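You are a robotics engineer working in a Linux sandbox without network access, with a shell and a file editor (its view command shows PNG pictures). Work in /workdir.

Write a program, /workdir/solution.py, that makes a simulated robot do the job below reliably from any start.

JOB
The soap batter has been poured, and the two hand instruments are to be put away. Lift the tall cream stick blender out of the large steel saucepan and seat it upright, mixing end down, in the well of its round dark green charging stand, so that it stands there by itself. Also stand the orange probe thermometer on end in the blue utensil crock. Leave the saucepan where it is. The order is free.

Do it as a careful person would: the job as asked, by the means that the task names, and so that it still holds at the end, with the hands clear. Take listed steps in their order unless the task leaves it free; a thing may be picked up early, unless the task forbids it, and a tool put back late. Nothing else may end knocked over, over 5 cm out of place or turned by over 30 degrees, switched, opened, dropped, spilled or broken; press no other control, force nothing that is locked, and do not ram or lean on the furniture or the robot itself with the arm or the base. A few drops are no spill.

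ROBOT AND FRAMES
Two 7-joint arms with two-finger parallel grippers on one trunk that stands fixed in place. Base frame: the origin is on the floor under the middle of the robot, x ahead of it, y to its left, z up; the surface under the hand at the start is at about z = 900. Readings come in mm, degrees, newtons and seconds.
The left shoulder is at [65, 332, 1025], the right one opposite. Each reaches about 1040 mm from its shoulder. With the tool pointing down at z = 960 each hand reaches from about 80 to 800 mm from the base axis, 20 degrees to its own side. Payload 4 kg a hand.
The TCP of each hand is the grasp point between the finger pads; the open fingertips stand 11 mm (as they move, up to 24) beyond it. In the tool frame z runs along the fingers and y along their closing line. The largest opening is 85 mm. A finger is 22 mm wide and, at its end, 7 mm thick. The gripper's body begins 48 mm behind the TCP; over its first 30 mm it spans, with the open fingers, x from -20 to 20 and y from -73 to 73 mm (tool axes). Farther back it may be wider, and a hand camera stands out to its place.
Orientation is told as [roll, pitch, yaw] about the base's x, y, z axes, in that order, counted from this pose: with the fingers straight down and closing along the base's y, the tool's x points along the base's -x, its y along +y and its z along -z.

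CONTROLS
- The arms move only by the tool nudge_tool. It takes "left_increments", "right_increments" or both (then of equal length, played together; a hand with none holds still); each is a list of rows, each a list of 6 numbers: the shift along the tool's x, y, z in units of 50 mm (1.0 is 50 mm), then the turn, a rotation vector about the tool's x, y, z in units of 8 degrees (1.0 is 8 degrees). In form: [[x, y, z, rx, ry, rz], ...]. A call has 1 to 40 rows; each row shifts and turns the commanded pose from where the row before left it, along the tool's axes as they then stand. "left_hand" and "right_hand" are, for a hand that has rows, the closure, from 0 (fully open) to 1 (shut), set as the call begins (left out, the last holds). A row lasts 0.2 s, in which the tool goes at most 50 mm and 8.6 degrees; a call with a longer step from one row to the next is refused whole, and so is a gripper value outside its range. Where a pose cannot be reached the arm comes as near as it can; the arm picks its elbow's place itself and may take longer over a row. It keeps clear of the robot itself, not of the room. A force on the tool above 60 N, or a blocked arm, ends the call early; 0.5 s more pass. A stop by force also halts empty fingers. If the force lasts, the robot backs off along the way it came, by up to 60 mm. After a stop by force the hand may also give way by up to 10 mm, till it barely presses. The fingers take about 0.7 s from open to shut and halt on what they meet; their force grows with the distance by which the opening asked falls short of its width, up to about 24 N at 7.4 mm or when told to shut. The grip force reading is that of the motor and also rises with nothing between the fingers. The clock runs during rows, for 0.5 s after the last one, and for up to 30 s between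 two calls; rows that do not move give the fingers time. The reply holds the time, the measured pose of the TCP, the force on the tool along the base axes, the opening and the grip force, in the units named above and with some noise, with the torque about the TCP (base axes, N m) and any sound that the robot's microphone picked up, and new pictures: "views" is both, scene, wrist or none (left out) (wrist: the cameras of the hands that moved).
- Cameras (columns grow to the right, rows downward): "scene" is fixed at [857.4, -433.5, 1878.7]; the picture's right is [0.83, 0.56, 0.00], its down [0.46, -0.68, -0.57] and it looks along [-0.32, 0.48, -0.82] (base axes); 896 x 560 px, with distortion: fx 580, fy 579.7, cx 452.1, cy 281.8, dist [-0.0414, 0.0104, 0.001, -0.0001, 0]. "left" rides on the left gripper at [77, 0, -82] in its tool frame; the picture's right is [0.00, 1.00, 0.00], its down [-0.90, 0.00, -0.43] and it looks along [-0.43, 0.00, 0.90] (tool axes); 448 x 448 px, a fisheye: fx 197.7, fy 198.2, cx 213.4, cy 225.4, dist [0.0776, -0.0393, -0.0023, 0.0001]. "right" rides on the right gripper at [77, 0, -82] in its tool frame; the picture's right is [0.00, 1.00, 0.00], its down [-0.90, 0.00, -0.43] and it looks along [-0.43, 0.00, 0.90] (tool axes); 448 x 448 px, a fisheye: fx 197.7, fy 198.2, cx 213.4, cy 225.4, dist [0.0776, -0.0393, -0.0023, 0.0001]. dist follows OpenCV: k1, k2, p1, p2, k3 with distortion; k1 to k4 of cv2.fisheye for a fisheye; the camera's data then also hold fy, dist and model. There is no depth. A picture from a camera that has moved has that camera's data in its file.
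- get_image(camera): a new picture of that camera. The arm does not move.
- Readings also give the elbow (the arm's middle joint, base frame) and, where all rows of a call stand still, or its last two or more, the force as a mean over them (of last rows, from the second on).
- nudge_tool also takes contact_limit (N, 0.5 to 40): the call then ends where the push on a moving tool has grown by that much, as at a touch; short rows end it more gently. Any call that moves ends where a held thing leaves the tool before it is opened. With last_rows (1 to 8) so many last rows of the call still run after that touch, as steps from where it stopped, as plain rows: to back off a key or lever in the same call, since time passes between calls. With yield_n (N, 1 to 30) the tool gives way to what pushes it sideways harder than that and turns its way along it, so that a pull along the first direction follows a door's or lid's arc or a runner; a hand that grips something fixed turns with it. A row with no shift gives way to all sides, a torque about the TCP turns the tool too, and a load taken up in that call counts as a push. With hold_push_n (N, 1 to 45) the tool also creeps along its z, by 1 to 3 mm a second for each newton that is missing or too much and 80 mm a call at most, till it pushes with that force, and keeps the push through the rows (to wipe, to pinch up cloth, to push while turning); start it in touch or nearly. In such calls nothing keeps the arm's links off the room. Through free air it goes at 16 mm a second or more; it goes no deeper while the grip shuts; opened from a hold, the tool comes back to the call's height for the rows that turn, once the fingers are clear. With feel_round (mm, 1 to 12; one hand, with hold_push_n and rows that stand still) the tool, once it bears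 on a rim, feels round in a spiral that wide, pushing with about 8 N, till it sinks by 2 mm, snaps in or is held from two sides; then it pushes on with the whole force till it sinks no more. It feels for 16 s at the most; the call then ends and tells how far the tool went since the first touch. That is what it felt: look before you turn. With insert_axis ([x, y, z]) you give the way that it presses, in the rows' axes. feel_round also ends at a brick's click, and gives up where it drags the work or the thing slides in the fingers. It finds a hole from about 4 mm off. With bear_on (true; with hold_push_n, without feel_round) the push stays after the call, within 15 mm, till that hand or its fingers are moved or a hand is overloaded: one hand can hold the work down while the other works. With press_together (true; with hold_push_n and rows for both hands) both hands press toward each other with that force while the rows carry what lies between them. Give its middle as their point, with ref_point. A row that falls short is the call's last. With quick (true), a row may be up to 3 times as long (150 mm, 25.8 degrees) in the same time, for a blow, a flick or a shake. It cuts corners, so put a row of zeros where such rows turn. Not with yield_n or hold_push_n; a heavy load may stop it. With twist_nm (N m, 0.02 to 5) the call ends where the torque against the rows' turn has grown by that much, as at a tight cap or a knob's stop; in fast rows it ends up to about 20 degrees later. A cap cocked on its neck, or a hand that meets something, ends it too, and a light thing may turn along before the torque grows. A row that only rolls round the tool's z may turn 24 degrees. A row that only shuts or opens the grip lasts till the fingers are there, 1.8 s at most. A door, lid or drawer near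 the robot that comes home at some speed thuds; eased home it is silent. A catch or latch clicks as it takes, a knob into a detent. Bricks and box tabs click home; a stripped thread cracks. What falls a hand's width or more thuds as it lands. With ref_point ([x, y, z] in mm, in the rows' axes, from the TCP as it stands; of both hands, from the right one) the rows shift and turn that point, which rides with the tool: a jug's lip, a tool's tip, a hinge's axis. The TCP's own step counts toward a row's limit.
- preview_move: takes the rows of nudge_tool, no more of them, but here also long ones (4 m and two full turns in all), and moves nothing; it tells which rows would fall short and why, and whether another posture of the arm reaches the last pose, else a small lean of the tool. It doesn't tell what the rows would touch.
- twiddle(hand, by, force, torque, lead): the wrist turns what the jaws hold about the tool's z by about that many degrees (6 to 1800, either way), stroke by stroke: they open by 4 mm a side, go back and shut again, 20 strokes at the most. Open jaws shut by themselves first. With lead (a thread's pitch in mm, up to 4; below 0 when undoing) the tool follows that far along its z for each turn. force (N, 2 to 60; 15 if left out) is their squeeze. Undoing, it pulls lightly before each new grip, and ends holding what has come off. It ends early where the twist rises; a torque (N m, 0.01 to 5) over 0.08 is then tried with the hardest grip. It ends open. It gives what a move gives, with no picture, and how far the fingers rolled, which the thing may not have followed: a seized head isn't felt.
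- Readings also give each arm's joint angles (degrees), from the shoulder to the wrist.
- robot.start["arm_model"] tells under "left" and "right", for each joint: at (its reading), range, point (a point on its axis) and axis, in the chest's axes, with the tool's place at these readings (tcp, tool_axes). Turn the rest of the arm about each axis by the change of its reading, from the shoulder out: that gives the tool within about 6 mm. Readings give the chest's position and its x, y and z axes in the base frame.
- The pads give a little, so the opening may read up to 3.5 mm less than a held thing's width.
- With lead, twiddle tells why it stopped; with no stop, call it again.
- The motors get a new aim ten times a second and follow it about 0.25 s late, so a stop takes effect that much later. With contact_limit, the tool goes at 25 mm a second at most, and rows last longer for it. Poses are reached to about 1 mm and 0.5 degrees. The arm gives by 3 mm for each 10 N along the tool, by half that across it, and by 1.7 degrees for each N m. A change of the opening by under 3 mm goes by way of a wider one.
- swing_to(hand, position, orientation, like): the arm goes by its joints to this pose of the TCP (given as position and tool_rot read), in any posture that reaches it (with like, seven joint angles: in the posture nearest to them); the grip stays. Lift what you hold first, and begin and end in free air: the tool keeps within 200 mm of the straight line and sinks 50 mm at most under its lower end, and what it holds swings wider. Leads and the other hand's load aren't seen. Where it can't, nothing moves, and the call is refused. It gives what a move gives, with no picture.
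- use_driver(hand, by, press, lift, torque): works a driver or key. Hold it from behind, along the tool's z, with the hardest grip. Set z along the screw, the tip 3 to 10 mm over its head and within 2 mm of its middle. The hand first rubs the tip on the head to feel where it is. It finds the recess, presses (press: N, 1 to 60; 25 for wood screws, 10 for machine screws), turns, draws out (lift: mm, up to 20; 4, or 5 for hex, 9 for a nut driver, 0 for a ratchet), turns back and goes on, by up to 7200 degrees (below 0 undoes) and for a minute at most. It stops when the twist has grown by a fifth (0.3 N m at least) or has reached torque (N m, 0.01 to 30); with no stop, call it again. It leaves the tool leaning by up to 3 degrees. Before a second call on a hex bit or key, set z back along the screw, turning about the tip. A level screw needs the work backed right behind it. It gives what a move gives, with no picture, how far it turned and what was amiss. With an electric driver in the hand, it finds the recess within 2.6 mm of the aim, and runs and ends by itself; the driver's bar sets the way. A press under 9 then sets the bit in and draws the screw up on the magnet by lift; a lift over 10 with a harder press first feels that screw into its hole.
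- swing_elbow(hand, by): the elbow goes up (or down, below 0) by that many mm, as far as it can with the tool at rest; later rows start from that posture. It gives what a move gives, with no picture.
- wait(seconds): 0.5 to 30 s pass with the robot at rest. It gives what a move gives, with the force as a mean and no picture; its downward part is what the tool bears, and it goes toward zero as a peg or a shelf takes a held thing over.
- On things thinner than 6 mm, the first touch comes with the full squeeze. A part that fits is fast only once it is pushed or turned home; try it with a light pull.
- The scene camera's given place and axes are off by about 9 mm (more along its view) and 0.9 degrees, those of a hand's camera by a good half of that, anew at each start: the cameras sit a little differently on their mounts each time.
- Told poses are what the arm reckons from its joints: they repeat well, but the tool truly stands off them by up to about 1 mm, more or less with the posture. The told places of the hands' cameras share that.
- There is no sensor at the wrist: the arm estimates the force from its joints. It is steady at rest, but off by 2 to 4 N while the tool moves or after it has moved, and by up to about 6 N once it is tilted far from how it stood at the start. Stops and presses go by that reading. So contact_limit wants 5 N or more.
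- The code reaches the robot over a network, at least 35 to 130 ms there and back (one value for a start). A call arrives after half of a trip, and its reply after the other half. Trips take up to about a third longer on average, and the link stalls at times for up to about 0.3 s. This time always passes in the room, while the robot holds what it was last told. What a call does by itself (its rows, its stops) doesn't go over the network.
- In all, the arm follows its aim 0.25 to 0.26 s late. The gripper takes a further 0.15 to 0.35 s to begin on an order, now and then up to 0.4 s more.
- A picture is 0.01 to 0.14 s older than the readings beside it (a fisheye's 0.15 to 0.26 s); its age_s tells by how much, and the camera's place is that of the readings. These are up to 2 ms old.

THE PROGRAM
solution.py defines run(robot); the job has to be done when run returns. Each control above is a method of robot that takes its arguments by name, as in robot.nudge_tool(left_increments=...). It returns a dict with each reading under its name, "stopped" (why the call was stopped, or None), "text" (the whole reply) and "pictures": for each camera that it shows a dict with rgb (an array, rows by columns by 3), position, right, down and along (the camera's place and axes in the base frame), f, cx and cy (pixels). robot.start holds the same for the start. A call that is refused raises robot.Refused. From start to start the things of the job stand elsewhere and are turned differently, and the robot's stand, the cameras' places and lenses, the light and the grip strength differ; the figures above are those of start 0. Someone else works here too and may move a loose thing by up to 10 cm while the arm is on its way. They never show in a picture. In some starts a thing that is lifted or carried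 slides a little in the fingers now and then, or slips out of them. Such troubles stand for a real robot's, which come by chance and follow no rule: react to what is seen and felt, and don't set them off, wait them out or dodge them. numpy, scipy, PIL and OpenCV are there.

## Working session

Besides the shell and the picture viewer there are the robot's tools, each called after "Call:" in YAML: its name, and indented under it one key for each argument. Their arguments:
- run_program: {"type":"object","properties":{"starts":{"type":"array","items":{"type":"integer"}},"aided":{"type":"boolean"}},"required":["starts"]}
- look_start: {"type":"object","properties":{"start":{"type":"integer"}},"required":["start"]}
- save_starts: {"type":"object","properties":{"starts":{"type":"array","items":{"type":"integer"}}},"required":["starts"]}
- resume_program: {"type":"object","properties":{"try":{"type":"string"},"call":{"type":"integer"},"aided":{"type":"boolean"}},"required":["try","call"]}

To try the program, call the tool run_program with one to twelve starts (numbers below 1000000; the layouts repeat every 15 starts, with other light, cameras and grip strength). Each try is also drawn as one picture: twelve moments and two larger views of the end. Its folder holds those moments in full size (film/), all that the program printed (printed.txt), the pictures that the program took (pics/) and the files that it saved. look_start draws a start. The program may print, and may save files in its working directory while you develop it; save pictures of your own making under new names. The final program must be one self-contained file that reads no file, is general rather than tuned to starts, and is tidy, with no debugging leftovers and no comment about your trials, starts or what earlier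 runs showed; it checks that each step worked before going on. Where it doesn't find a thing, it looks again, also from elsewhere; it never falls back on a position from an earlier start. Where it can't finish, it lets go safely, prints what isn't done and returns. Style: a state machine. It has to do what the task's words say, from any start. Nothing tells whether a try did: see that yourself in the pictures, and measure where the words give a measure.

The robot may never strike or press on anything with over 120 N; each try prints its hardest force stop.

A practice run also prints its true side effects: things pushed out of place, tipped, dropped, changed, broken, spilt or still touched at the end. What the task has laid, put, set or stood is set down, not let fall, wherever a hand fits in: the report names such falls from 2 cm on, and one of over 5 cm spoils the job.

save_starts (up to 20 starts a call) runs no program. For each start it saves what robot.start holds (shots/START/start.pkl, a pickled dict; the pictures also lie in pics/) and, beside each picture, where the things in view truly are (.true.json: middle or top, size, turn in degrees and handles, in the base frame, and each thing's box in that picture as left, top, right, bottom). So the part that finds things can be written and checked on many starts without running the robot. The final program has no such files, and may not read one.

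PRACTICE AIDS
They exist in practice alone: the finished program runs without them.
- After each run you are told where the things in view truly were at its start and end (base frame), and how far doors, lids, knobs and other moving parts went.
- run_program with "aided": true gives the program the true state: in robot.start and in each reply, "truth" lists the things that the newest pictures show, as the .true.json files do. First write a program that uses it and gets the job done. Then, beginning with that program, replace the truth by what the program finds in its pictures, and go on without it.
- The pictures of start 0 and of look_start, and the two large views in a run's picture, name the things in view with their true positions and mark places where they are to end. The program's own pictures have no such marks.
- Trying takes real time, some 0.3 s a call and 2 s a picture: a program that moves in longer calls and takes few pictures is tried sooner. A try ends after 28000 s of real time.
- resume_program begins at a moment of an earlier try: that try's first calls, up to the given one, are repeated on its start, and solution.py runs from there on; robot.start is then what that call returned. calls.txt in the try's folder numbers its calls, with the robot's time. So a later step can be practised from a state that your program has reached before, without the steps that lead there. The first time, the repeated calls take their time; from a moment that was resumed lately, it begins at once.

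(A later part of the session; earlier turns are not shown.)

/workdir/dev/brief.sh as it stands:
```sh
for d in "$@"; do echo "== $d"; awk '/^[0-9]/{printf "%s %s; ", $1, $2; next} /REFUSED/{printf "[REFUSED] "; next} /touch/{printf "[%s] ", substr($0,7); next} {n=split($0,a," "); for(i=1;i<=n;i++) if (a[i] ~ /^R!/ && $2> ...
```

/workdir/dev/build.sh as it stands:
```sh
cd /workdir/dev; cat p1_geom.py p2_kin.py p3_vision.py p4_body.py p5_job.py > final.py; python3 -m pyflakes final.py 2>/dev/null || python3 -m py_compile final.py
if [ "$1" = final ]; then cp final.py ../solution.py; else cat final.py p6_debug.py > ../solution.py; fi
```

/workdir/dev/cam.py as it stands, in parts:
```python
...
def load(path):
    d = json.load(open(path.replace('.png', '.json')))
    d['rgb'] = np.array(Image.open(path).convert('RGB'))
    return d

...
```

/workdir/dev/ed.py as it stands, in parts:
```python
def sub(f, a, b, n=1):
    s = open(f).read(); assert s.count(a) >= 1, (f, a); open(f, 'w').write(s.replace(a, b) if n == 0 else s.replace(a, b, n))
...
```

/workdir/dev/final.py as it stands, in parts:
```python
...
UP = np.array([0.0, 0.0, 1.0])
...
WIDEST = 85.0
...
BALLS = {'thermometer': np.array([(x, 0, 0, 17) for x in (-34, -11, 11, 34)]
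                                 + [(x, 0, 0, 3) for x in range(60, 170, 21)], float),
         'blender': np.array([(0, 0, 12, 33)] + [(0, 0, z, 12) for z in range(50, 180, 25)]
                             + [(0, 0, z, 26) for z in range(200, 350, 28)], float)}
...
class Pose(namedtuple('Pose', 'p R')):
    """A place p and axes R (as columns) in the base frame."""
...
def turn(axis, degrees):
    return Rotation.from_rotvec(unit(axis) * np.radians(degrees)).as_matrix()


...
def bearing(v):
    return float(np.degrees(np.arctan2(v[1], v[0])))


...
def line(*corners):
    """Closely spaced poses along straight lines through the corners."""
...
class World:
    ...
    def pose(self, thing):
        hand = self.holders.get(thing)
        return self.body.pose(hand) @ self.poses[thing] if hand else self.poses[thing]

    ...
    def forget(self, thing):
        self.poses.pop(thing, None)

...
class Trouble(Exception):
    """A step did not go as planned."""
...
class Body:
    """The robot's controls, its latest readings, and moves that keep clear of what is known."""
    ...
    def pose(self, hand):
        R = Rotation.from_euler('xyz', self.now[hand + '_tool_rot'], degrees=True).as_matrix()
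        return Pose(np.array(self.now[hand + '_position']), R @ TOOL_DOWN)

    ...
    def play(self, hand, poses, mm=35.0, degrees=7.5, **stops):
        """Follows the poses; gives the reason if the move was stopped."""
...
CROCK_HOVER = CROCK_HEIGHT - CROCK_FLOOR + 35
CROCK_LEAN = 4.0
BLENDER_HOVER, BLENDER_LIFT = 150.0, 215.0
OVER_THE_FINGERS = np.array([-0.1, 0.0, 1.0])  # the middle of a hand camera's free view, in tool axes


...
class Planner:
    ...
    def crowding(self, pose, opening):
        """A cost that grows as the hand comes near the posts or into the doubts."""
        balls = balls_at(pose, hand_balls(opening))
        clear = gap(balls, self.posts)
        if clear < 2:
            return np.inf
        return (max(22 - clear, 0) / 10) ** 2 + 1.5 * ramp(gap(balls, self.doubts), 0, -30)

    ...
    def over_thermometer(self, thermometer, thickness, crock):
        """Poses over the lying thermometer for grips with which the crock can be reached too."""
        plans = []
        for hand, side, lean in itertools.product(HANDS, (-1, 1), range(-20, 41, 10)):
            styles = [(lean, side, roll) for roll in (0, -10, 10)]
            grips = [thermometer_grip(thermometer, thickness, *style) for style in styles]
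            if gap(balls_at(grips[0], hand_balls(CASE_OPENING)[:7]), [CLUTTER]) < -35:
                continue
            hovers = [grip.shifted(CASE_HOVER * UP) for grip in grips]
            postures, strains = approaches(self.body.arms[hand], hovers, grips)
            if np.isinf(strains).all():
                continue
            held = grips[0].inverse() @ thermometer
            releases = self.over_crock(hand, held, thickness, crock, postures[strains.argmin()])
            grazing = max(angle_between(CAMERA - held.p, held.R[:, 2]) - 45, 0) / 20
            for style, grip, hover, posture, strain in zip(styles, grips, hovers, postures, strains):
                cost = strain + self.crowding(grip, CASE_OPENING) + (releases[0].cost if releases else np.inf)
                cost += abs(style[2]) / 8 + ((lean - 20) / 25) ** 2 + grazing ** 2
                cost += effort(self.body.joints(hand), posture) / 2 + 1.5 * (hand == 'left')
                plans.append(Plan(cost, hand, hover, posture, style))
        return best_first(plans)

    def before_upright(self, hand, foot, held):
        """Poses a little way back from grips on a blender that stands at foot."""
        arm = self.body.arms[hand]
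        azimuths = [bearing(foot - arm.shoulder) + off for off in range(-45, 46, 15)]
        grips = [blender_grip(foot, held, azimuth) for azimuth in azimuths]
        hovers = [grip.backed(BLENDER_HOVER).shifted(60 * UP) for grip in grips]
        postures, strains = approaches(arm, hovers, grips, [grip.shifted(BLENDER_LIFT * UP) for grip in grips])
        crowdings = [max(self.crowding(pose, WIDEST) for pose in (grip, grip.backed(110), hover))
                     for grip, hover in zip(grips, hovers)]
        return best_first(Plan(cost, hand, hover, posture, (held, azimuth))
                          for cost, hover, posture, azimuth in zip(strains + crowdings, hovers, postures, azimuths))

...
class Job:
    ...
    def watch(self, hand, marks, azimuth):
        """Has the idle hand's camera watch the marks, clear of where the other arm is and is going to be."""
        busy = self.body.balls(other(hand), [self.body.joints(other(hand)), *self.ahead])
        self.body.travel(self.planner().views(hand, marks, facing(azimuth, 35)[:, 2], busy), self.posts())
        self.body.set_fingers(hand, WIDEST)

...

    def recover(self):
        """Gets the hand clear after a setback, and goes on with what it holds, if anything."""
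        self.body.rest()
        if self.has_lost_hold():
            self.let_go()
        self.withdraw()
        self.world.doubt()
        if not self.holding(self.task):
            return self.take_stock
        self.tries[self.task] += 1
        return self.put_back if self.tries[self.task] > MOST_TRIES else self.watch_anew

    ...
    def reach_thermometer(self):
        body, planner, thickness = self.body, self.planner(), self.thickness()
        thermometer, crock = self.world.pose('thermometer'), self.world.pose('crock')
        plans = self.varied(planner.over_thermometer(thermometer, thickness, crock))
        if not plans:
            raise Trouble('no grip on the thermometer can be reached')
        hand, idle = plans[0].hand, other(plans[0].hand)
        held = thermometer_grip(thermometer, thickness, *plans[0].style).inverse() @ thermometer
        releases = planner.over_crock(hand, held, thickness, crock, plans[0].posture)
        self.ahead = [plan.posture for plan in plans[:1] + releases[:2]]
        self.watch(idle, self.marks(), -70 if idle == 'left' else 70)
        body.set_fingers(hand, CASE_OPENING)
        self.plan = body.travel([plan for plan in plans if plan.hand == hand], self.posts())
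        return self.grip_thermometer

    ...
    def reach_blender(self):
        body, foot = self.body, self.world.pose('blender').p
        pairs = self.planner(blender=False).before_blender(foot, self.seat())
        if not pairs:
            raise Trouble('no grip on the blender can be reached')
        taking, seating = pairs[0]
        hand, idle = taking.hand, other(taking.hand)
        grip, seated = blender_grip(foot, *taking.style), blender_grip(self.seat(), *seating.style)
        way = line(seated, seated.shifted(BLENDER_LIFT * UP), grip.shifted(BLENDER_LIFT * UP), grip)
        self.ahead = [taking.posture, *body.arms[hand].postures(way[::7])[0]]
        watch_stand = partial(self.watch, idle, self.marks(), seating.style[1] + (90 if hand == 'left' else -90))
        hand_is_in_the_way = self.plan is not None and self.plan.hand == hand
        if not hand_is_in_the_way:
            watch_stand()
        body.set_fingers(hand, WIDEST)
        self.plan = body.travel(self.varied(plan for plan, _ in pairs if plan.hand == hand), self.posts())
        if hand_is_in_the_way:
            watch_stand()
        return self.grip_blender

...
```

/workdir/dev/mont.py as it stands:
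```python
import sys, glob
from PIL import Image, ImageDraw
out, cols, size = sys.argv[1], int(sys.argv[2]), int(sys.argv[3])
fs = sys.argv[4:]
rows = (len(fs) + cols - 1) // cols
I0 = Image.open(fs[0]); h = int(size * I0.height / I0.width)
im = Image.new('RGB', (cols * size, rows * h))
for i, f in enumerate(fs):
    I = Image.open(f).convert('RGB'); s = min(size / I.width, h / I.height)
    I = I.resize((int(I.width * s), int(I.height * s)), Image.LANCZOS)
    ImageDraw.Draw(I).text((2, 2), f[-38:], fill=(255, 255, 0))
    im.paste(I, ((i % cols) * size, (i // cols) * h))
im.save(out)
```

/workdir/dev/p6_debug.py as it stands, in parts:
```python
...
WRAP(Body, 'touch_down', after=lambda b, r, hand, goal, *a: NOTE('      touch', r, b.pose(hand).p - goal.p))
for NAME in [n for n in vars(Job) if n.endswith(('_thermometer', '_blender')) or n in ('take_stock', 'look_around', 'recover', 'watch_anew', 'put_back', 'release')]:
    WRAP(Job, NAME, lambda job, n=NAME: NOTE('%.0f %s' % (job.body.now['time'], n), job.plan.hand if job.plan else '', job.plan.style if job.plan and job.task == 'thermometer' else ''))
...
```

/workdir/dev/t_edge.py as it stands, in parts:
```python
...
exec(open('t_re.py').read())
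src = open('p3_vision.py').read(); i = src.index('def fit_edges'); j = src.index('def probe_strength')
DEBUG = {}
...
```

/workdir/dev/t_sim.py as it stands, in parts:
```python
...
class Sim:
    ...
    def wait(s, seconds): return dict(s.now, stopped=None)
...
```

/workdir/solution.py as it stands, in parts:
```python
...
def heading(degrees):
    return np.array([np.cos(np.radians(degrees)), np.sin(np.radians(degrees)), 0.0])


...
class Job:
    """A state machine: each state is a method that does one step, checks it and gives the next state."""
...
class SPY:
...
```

View /workdir/runs/021_start24/film.png

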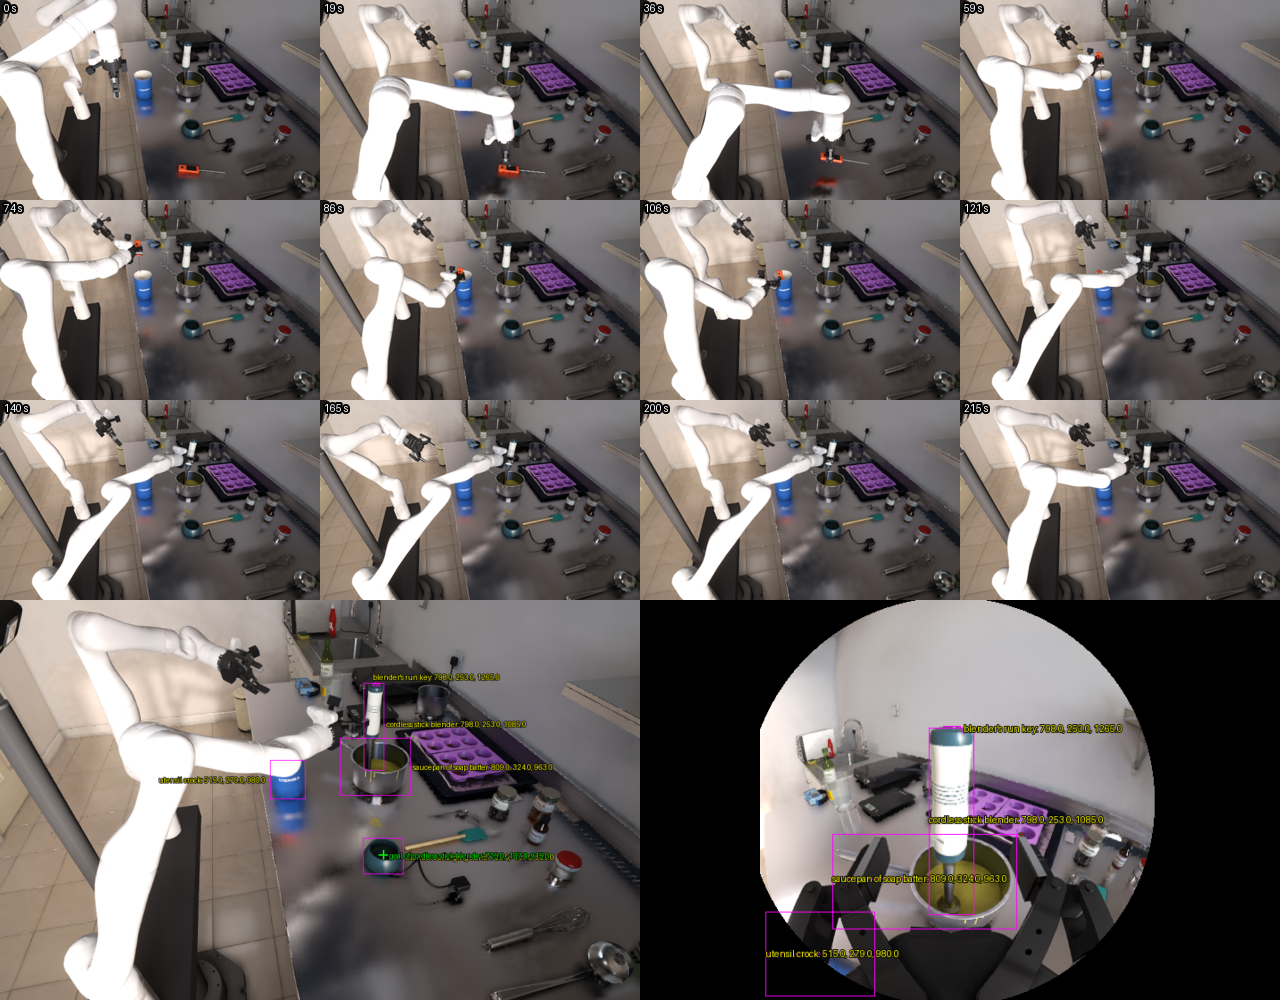

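```bash
cd /workdir/dev; cat > /tmp/q.py <<'EOF'
import pickle, numpy as np
np.set_printoptions(precision=0, suppress=True, linewidth=220)
A=np.array
L=pickle.load(open('/workdir/runs/021_start27/log.pkl','rb'))
k=[i for i,e in enumerate(L) if e['holders'].get('blender')][0]
for e in L[k-1:k+2]:
    n=e['now']; t=e['truth'].get('blender',{})
    print('%.0f'%n['time'], A(n['left_position']), A(n['left_tool_rot']), A(n['left_joint angles']), t.get('centre'))
L=pickle.load(open('/workdir/runs/021_start16/log.pkl','rb'))
for e in L[:26]:
    n=e['now']; t=e['truth'].get('thermometer',{})
    if n['right_position'][2]<935 or e['holders'].get('thermometer') or 170<n['time']<180: print('%.0f'%n['time'], A(n['right_position']), A(n['right_tool_rot']), n['right_opening'], n['right_gripper_force'], t.get('centre'), t.get('yaw'), e['shapes']['thermometer'])
EOF
python3 - < /tmp/q.py; grep -E "^[0-9]+ (lift_th|carry_th|stand_th)" /workdir/runs/021_start16/trace.txt /workdir/runs/021_start23/trace.txt | cut -d: -f2; cd /workdir/runs/021_start27; grep -v get_image calls.txt | tail -14 | tr '\n' ';'; ls pics | grep scene.png | tail -8 | tr '\n' ' '; python3 ../../dev/mont.py /tmp/m3.png 2 560 $(ls pics/*scene.png | tail -6 | head -2) $(ls ../021_start16/film/* | sed -n '7,8p')
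```

```text
132 [ 837.  209. 1147.] [ -1.  76. 170.] [  9.  31.   1.  90.   3. -17.  -3.] [840.0, 206.0, 1085.0]
140 [ 836.  209. 1352.] [ -2.  76. 169.] [ 8. 24. -2. 63.  3. 17. -2.] [840.0, 207.0, 1290.0]
151 [ 735. -190. 1355.] [ -1.  76. 142.] [36. 36. -5. 43.  8. 26. -4.] [859.0, 87.0, 938.0]
45 [ 718. -414.  925.] [ -0.   0. -39.] 54.3 0.0 [660.0, -365.0, 909.0] -40.0 0
82 [ 718. -412.  925.] [ -0.  -0. -39.] 54.0 0.0 [659.0, -367.0, 909.0] -39.0 0
123 [ 703. -423.  930.] [ 10.  10. -57.] 54.0 0.0 [665.0, -358.0, 909.0] -60.0 0
162 [ 716. -480.  930.] [ 10.  10. -75.] 53.7 0.1 [700.0, -405.0, 909.0] -77.0 0
171 [ 724. -517. 1036.] [ 10.   2. -75.] 33.6 35.9 [710.0, -445.0, 1004.0] -76.0 0
177 [ 662. -338. 1240.] [ 15. -27. -73.] 0.0 27.9 [952.0, -621.0, 909.0] 178.0 2
49 lift_thermometer right (0, 1, 0)
86 lift_thermometer right (0, 1, 0)
127 lift_thermometer right (10, 1, -10)
167 lift_thermometer right (10, 1, -10)
171 carry_thermometer right (10, 1, -10)
45 lift_thermometer right (10, 1, 0)
49 carry_thermometer right (10, 1, 0)
60 stand_thermometer right (80, -4.0)
86 carry_thermometer right (80, -4.0)
91 stand_thermometer right (80, -4.0)
103 148.9 s nudge_tool;104 149.9 s wait;105 151.0 s wait;109 155.7 s swing_to;110 158.9 s swing_to;111 161.3 s nudge_tool;112 162.3 s wait;116 165.8 s nudge_tool;117 168.8 s swing_to;118 169.9 s wait;122 173.9 s swing_to;123 175.0 s wait;127 180.7 s swing_to;128 181.8 s wait;104_scene.png 109_scene.png 117_scene.png 124_scene.png 132_scene.png 138_scene.png 143_scene.png 148_scene.png 
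```

View /tmp/m3.png

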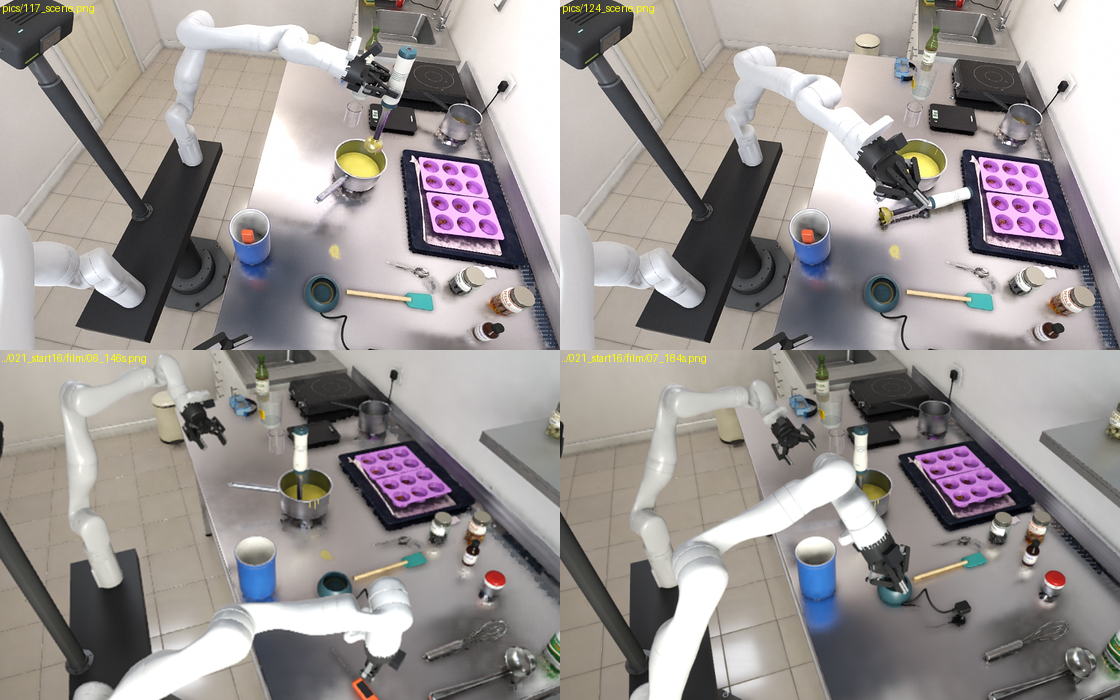

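```bash
cd /workdir/dev; cat final.py > ../solution.py; cat >> ../solution.py <<'EOF'

def run(robot):
    class R:
        start = dict(robot.start)
        nudge_tool = staticmethod(robot.nudge_tool)
    b = Body.__new__(Body); b.robot = robot; b.now = robot.wait(seconds=0.5) if 'left_position' not in robot.start else robot.start
    a = b.pose('left'); goal = Pose(np.array([722, -254, a.p[2]]), turn(UP, -31.4) @ a.R)
    print(b.play('left', line(a, goal), mm=17), b.pose('left').p)
EOF
sed -n '99,103p' /workdir/runs/021_start27/calls.txt | tr '\n' ';'
cat > /tmp/q.py <<'EOF'
import pickle, numpy as np
np.set_printoptions(precision=1, suppress=True, linewidth=220)
A=np.array
for run in ('021_start23','020_start113','014_start108'):
    L=pickle.load(open('/workdir/runs/%s/log.pkl'%run,'rb'))
    k=[i for i,e in enumerate(L) if e['holders'].get('thermometer')][-1]
    for e in L[k-1:k+2]:
        n=e['now']; t=e['truth'].get('thermometer',{}); c=e['truth'].get('crock',{}).get('centre')
        print(run[4:],'%.0f'%n['time'], A(n['right_position']), A(n['right_tool_rot']), A(t.get('centre',[0,0,0]))-A(c or [0,0,0]), {k:v for k,v in t.items() if k in ('yaw','tilt','foot_top_z','lean')})
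EOF
python3 - < /tmp/q.py
```

```text
99 140.4 s wait;100 140.5 s get_image;101 140.6 s get_image;102 140.6 s get_image;103 148.9 s nudge_tool;start23 98 [ 540.8 -132.8 1200.3] [  4.3 -83.9  74.9] [ -6. -31. 147.] {'yaw': -100.0, 'tilt': 94, 'foot_top_z': [1021.0, 1234.0]}
start23 105 [ 541.8 -131.  1098.9] [  8.9 -85.4  70.4] [ -5. -27.  46.] {'yaw': -97.0, 'tilt': 96, 'foot_top_z': [920.0, 1133.0]}
start23 116 [ 520.1 -246.6 1140.1] [  8.1 -87.1  71.6] [-1. -5. 20.] {'yaw': -100.0, 'tilt': 122, 'foot_top_z': [905.0, 1095.0]}
start113 71 [ 542.  -129.4 1207.6] [  2.7 -77.5  77.6] [ -5. -25. 147.] {'yaw': -94.0, 'tilt': 95, 'foot_top_z': [1020.0, 1233.0]}
start113 78 [ 542.9 -130.8 1107.5] [  1.4 -75.8  78.4] [ -4. -29.  46.] {'yaw': -95.0, 'tilt': 94, 'foot_top_z': [919.0, 1132.0]}
start113 90 [ 524.  -243.7 1162.5] [ -0.8 -75.6  81.3] [ -6. -39.  36.] {'yaw': -97.0, 'tilt': 94, 'foot_top_z': [909.0, 1123.0]}
start108 57 [ 667.7   36.9 1208.8] [ -0.5 -55.4   0.6] [ 39.  -3. 145.] {'yaw': 3.0, 'tilt': 85, 'foot_top_z': [1018.0, 1232.0]}
start108 63 [ 666.2   38.1 1118.6] [  0.3 -55.6   0. ] [38. -1. 55.] {'yaw': -2.0, 'tilt': 85, 'foot_top_z': [929.0, 1142.0]}
start108 73 [ 579.2   35.3 1184.4] [  0.2 -53.4   0.4] [ 5. -4. 20.] {'yaw': 1.0, 'tilt': 58, 'foot_top_z': [905.0, 1095.0]}
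```

Call:
resume_program:
  try: "021_start27"
  call: 102
  aided: true

```text
start 27: the program ran to its end; ended at 147 s after 1 calls; force stops 0; side effects: none; picture: runs/022_start27/film.png
truly, at the start (base frame, mm): cordless stick blender middle [840.0, 206.0, 1085.0], turned 23.0 degrees; blender's charging stand middle [725.0, -257.0, 920.0], turned -90.0 degrees; probe thermometer middle [524.0, -253.0, 909.0], turned -175.0 degrees; utensil crock middle [478.0, -142.0, 980.0], turned -169.0 degrees; saucepan of soap batter middle [771.0, 187.0, 963.0], turned 23.0 degrees; thermometer's on/off key middle [436.0, -261.0, 917.0], slid to -0.0 (shut 0.0, open 2.0)
truly, at the end (base frame, mm): cordless stick blender middle [751.0, -137.0, 1081.0], turned -7.0 degrees; blender's charging stand middle [725.0, -257.0, 920.0], turned -90.0 degrees; probe thermometer middle [483.0, -180.0, 1016.0], turned -73.0 degrees; utensil crock middle [478.0, -142.0, 980.0], turned -169.0 degrees; saucepan of soap batter middle [771.0, 187.0, 963.0], turned 23.0 degrees; blender's charging stand cord middle [786.0, -358.0, 938.0]; blender's charging stand plug middle [879.0, -410.0, 921.0], turned -90.0 degrees
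truly, parts that move: thermometer's on/off key slides from 0 (shut) to 2 (open) mm: -0 at the start, -0 to -0 on the way, -0 at the end; blender's run key slides from 0 (shut) to 2 (open) mm: -0 at the start, -0 to -0 on the way, -0 at the end
stopped in row 28 (left hand): the held thing left the tool; the commanded pose is now the measured one [ 736.  -189.6 1356.5]
```

```bash
cd /workdir/dev; sh build.sh; cat > /tmp/q.py <<'EOF'
import glob, pickle, os
exec(open('final.py').read())
np.set_printoptions(precision=1, suppress=True, linewidth=220)
A=np.array; rows=[]
for d in sorted(glob.glob('/workdir/runs/01[4-8]_start*')+glob.glob('/workdir/runs/02[01]_start*')):
    if not os.path.exists(d+'/log.pkl'): continue
    L=pickle.load(open(d+'/log.pkl','rb'))
    ks=[i for i,e in enumerate(L) if e['holders'].get('thermometer')]
    if not ks or ks[-1]+1>=len(L): continue
    a,b=L[ks[-1]],L[ks[-1]+1]
    if not all(n in e['truth'] for e in (a,b) for n in ('thermometer','crock')): continue
    r=[np.hypot(*(A(e['truth']['thermometer']['centre'])-e['truth']['crock']['centre'])[:2]) for e in (a,b)]
    if r[1]>60: continue
    rows.append((abs(a['truth']['thermometer']['tilt']-90), abs(b['truth']['thermometer']['tilt']-90), round(r[0]), round(r[1]), os.path.basename(d)))
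import collections
print('before', sorted(collections.Counter(r[0] for r in rows).items()))
print('after', sorted(collections.Counter(r[1] for r in rows).items()))
print([r for r in rows if r[0]>=6 or r[1]>=8 or r[0]<=2])
L=pickle.load(open('/workdir/runs/021_start16/log.pkl','rb'))
for e in L:
    if 175<e['now']['time']<195:
        p,R=e['poses']['thermometer']; t=e['truth'].get('thermometer',{}); print(p, bearing(R[:,0]), e['shapes']['thermometer'], t.get('centre'), t.get('yaw'), t.get('foot_top_z'))
EOF
python3 - < /tmp/q.py; grep -A1 -E "^176 take" /workdir/runs/021_start16/trace.txt | cut -c1-250; cd /workdir/runs/021_start16; python3 ../../dev/mont.py /tmp/m3.png 1 896 $(ls film/* | sed -n '8p')
```

```text
before [(0, 3), (3, 8), (4, 33), (5, 10), (6, 1)]
after [(0, 1), (1, 2), (2, 1), (4, 13), (5, 20), (6, 13), (7, 2), (10, 1), (32, 2)]
[(4, 10, 38, 36, '014_start106'), (5, 32, 38, 6, '014_start108'), (0, 1, 20, 31, '017_start113'), (0, 0, 20, 32, '020_start110'), (0, 1, 22, 33, '020_start2019'), (6, 32, 27, 5, '021_start23')]
[ 894.7 -584.1  915.5] 143.75098685022348 2 [952.0, -621.0, 909.0] 178.0 [900.0, 918.0]
[ 894.8 -589.   915.1] 141.14572798353385 2 [952.0, -621.0, 909.0] 178.0 [900.0, 918.0]
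[ 895.9 -588.8  914.8] 140.7012943887956 2 [952.0, -621.0, 909.0] 178.0 [900.0, 918.0]
[ 895.7 -589.6  914.6] 140.51159836382575 2 [952.0, -621.0, 909.0] 178.0 [900.0, 918.0]
176 take_stock right (10, 1, -10)
      look 177 stE[ 1 -1  0] crE[ 0 -1 -1] blE[2 3 1] thE[-105   72    6] | st:r 0.93/2 st:s 0.86/6 st:l 0.53/4 cr:s 0.78/1 cr:l 0.54/1 bl:s 0.82/0 bl:l 0.75/12 R!th2 th:l 0.44/0 th:r 0.29/12
```

```bash
cd /workdir/dev; python3 - <<'EOF'
from ed import sub
def where(s):
    fs=[f for f in ('p1_geom.py','p2_kin.py','p3_vision.py','p4_body.py','p5_job.py') if s in open(f).read()]
    assert len(fs)==1,(s,fs); return fs[0]
def S(a,b): sub(where(a),a,b)
S("CROCK_LEAN = 4.0", "CROCK_LEAN = 3.0")
S("BLENDER_HOVER, BLENDER_LIFT = 150.0, 215.0\n", "BLENDER_HOVER, BLENDER_LIFT = 150.0, 215.0\nLOADED_REACH = 885.0  # level distance from the shoulder beyond which the blender's weight may overtax it\n")
S("""        crowdings = [max(self.crowding(pose, WIDEST)""", """        strains += max(np.hypot(*(foot - arm.shoulder)[:2]) - LOADED_REACH, 0) / 4
        crowdings = [max(self.crowding(pose, WIDEST)""")
S("""            raise Trouble('no grip on the thermometer can be reached')
""", """            return self.look_closer
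""")
S("""            raise Trouble('no grip on the blender can be reached')
""", """            return self.look_closer
""")
S('''    def recover(self):
''', '''    def look_closer(self):
        """Looks afresh, from near by, at a thing on which no grip can be reached: it may have been misjudged."""
        print('look_closer: no grip on the %s can be reached' % self.task)
        spot = self.world.pose(self.task).p
        hand = 'left' if spot[1] > 0 else 'right'
        azimuth = bearing(spot - self.body.arms[hand].shoulder) + (25 if self.tries[self.task] % 2 else -25)
        self.watch(hand, [spot, spot + BALLS[self.task][-1, 2] * UP], azimuth)
        self.world.forget(self.task)
        return self.take_stock

    def recover(self):
''')
S("range(-20, 41, 10)", "range(-20, 51, 10)")
sub('p6_debug.py', "'look_around', 'recover'", "'look_around', 'look_closer', 'recover'")
EOF
timeout 500 sh dry.sh 2>&1 | tail -20 | cut -c1-140; awk 'length>120' final.py; grep -n -E "^1(7[0-9]|8[0-3])\.|wait" /workdir/runs/021_start16/calls.txt | awk '$2>170 && $2<184' | tr '\n' ';'
```

```text
0 OK [1, 1] t=103 cpu=5 r(10, -1, 0) 4.3 W[ 508  326 1179]-71 r(100, -3.0) 2.1 l 1.2 W[ 554 -292 1181]58 12
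1 OK [1, 1] t=82 cpu=5 r(0, 1, 0) 5.1 W[ 587  257 1214]-66 r(80, -3.0) 2.8 l 1.1 W[ 603 -312 1209]25 8
2 OK [1, 1] t=90 cpu=7 r(0, -1, 0) 2.7 W[ 610  265 1331]-47 r(0, -3.0) 1.9 l 0.6 W[ 374 -317 1217]34 10
3 OK [1, 1] t=98 cpu=5 r(30, 1, 0) 3.3 W[ 468  375 1169]-70 r(340, 3.0) 1.3 l 2.1 W[ 650 -462 1219]58 12
4 OK [1, 1] t=102 cpu=6 r(0, -1, 0) 3.9 W[ 568  346 1171]-52 r(40, -3.0) 1.3 l 0.6 W[ 555 -256 1177]74 13
5 OK [1, 1] t=89 cpu=5 r(30, 1, 0) 2.0 W[ 532  559 1281]-38 r(0, 3.0) 1.4 l 0.8 W[ 365 -343 1174]45 10
6 OK [1, 1] t=97 cpu=6 r(30, 1, 0) 3.5 W[ 504  336 1125]-65 r(0, 3.0) 1.4 l 0.6 W[ 408 -305 1130]52 13
7 OK [1, 1] t=93 cpu=6 r(30, 1, 0) 3.5 W[ 448  311 1122]-57 r(100, 3.0) 1.1 l 0.6 W[ 476 -408 1284]38 12
8 OK [1, 1] t=92 cpu=7 r(10, 1, 0) 4.2 W[ 397  223 1128]-78 r(80, -3.0) 1.9 l 2.1 W[ 549 -337 1246]29 12
9 OK [1, 1] t=100 cpu=5 r(10, -1, 0) 4.1 W[ 513  435 1196]-62 r(60, -3.0) 2.1 l 1.9 W[ 585 -301 1152]76 13
10 OK [1, 1] t=88 cpu=7 r(20, -1, 0) 2.7 W[ 504  336 1125]-65 r(40, 3.0) 0.8 l 2.0 W[ 469 -381 1318]49 11
11 OK [1, 1] t=103 cpu=7 r(0, -1, 0) 2.6 W[ 603  314 1206]-68 r(40, -3.0) 1.3 l 0.7 W[ 419 -249 1224]14 12
12 OK [1, 1] t=85 cpu=6 l(40, 1, 0) 4.3 W[ 132 -273 1520]25 l(260, 3.0) 1.0 l 2.6 W[ 429 -444 1221]22 11
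13 OK [1, 1] t=104 cpu=6 r(30, 1, 0) 2.1 W[ 464  328 1223]-61 r(340, 3.0) 1.4 l 1.1 W[ 543 -371 1162]37 13
14 OK [1, 1] t=87 cpu=6 r(0, -1, 0) 2.2 W[ 502  434 1177]-52 r(40, -3.0) 1.3 l 2.1 W[ 490 -298 1245]27 9
128:128 170.8 s wait;133:133 176.2 s wait;134:134 177.2 s wait;138:138 182.9 s wait;
```

```bash
cd /workdir/dev; sh build.sh; cat >> ../solution.py <<'EOF'

def run(robot):
    job = Job(SPY(robot))
    job.world.handled['thermometer'] = heading(104); job.lifted.add('thermometer'); job.tries['thermometer'] = 5
    job.run()
EOF
python3 -m py_compile ../solution.py && echo ok
```

```text
ok
```

Call:
resume_program:
  try: "021_start16"
  call: 133
  aided: true

```text
start 16: the program ran to its end; ended at 345 s after 118 calls; force stops 0; side effects: none; picture: runs/023_start16/film.png
truly, at the start (base frame, mm): cordless stick blender middle [800.0, 285.0, 1085.0], turned -51.0 degrees; blender's charging stand middle [775.0, -107.0, 920.0], turned -90.0 degrees; probe thermometer middle [633.0, -284.0, 909.0], turned -40.0 degrees; utensil crock middle [549.0, -7.0, 980.0], turned -127.0 degrees; saucepan of soap batter middle [764.0, 346.0, 963.0], turned -51.0 degrees
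truly, at the end (base frame, mm): cordless stick blender middle [775.0, -108.0, 1092.0], turned -77.0 degrees; blender's charging stand middle [775.0, -107.0, 920.0], turned -90.0 degrees; probe thermometer middle [578.0, 17.0, 1016.0], turned 41.0 degrees; utensil crock middle [549.0, -7.0, 980.0], turned -127.0 degrees; saucepan of soap batter middle [764.0, 346.0, 963.0], turned -51.0 degrees; blender's run key middle [775.0, -108.0, 1272.0], slid to -0.0 (shut 0.0, open 2.0); thermometer's on/off key middle [579.0, 18.0, 1105.0], slid to -0.0 (shut 0.0, open 2.0); blender's charging stand cord middle [836.0, -208.0, 938.0]; blender's charging stand plug middle [929.0, -260.0, 921.0], turned -90.0 degrees
truly, parts that move: blender's run key slides from 0 (shut) to 2 (open) mm: -0 at the start, -0 to -0 on the way, -0 at the end; thermometer's on/off key slides from 0 (shut) to 2 (open) mm: -0 at the start, -0 to -0 on the way, -0 at the end; spray bottle of alcohol trigger turns from 0 (shut) to 20 (open) degrees: -0 at the start, -0 to -0 on the way, -0 at the end
look_closer: no grip on the thermometer can be reached
lift_thermometer: the thermometer has not come up from the counter
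```

View /workdir/runs/023_start16/film.png

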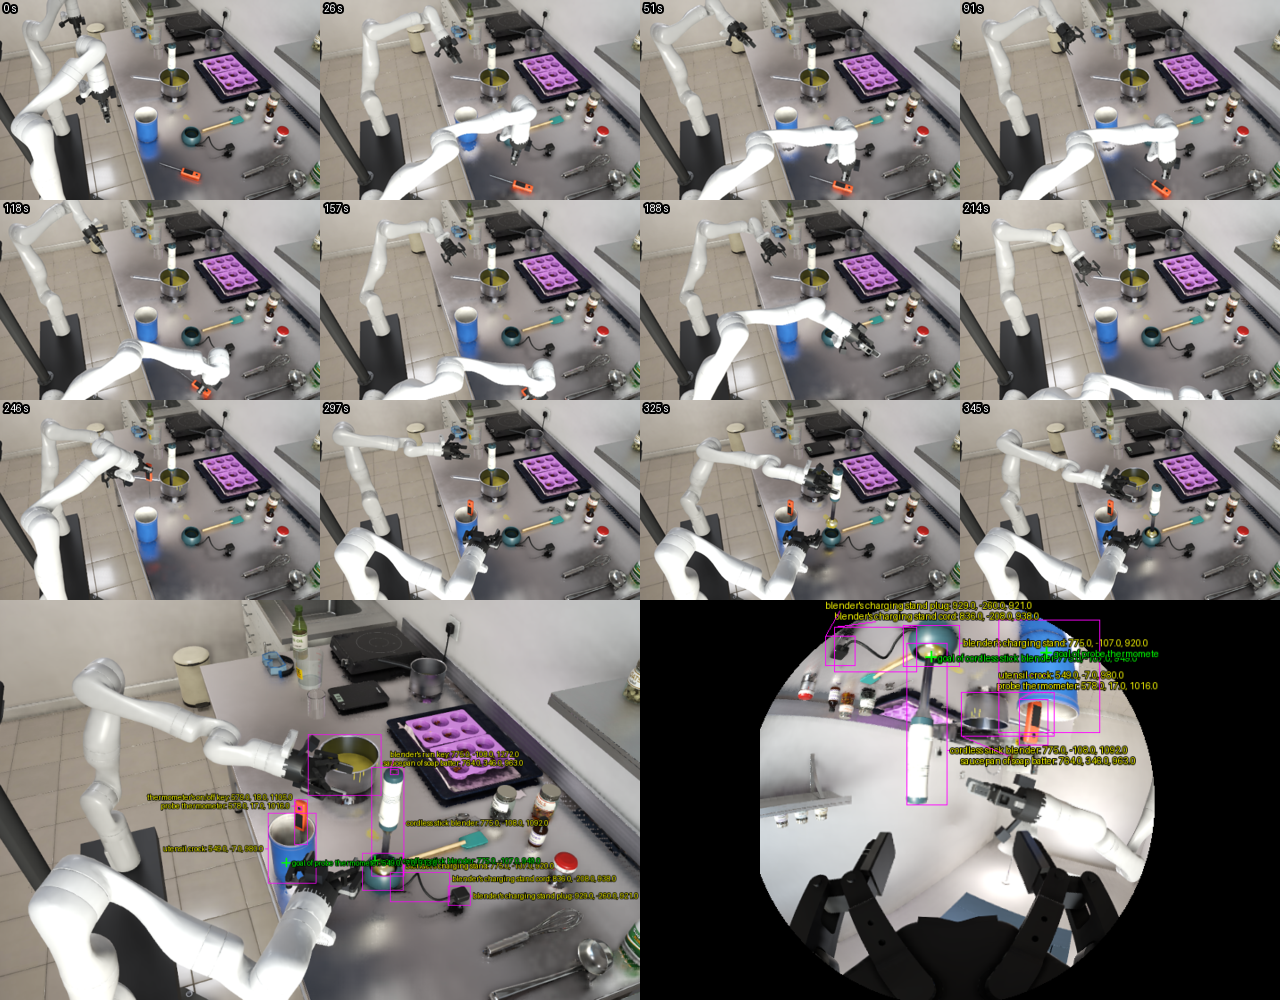

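```bash
cd /workdir/dev; sh brief.sh 023_start16 | cut -c1-600; sh build.sh final; cd ..; cmp solution.py dev/final.py && echo same; cp solution.py dev/final_v2.py; awk 'length>120' solution.py | wc -l; grep -n -i -E "truth|debug|trace|open\(|pickle|start [0-9]|trial|earlier|forced" solution.py; diff dev/final_v1.py dev/final_v2.py | grep -c '^>'; wc -l solution.py
```

```text
== 023_start16
176 take_stock; (R!st0) (R!cr0) (R!bl0) (R!th1) 177 reach_th; 177 look_closer; 188 take_stock; (R!th0) 189 reach_th; 207 grip_th; 223 lift_th; 225 recover; 229 watch_anew; 233 carry_th; 247 stand_th; [touch True [-0.1  0.1 13.2]] 266 release; 270 take_stock; (R!th2) 271 reach_bl; 296 grip_bl; 310 lift_bl; 314 carry_bl; 324 seat_bl; [touch True [-1.4  0.3  8.2]] 337 release; 344 take_stock; 
same
0
62
1485 solution.py
```

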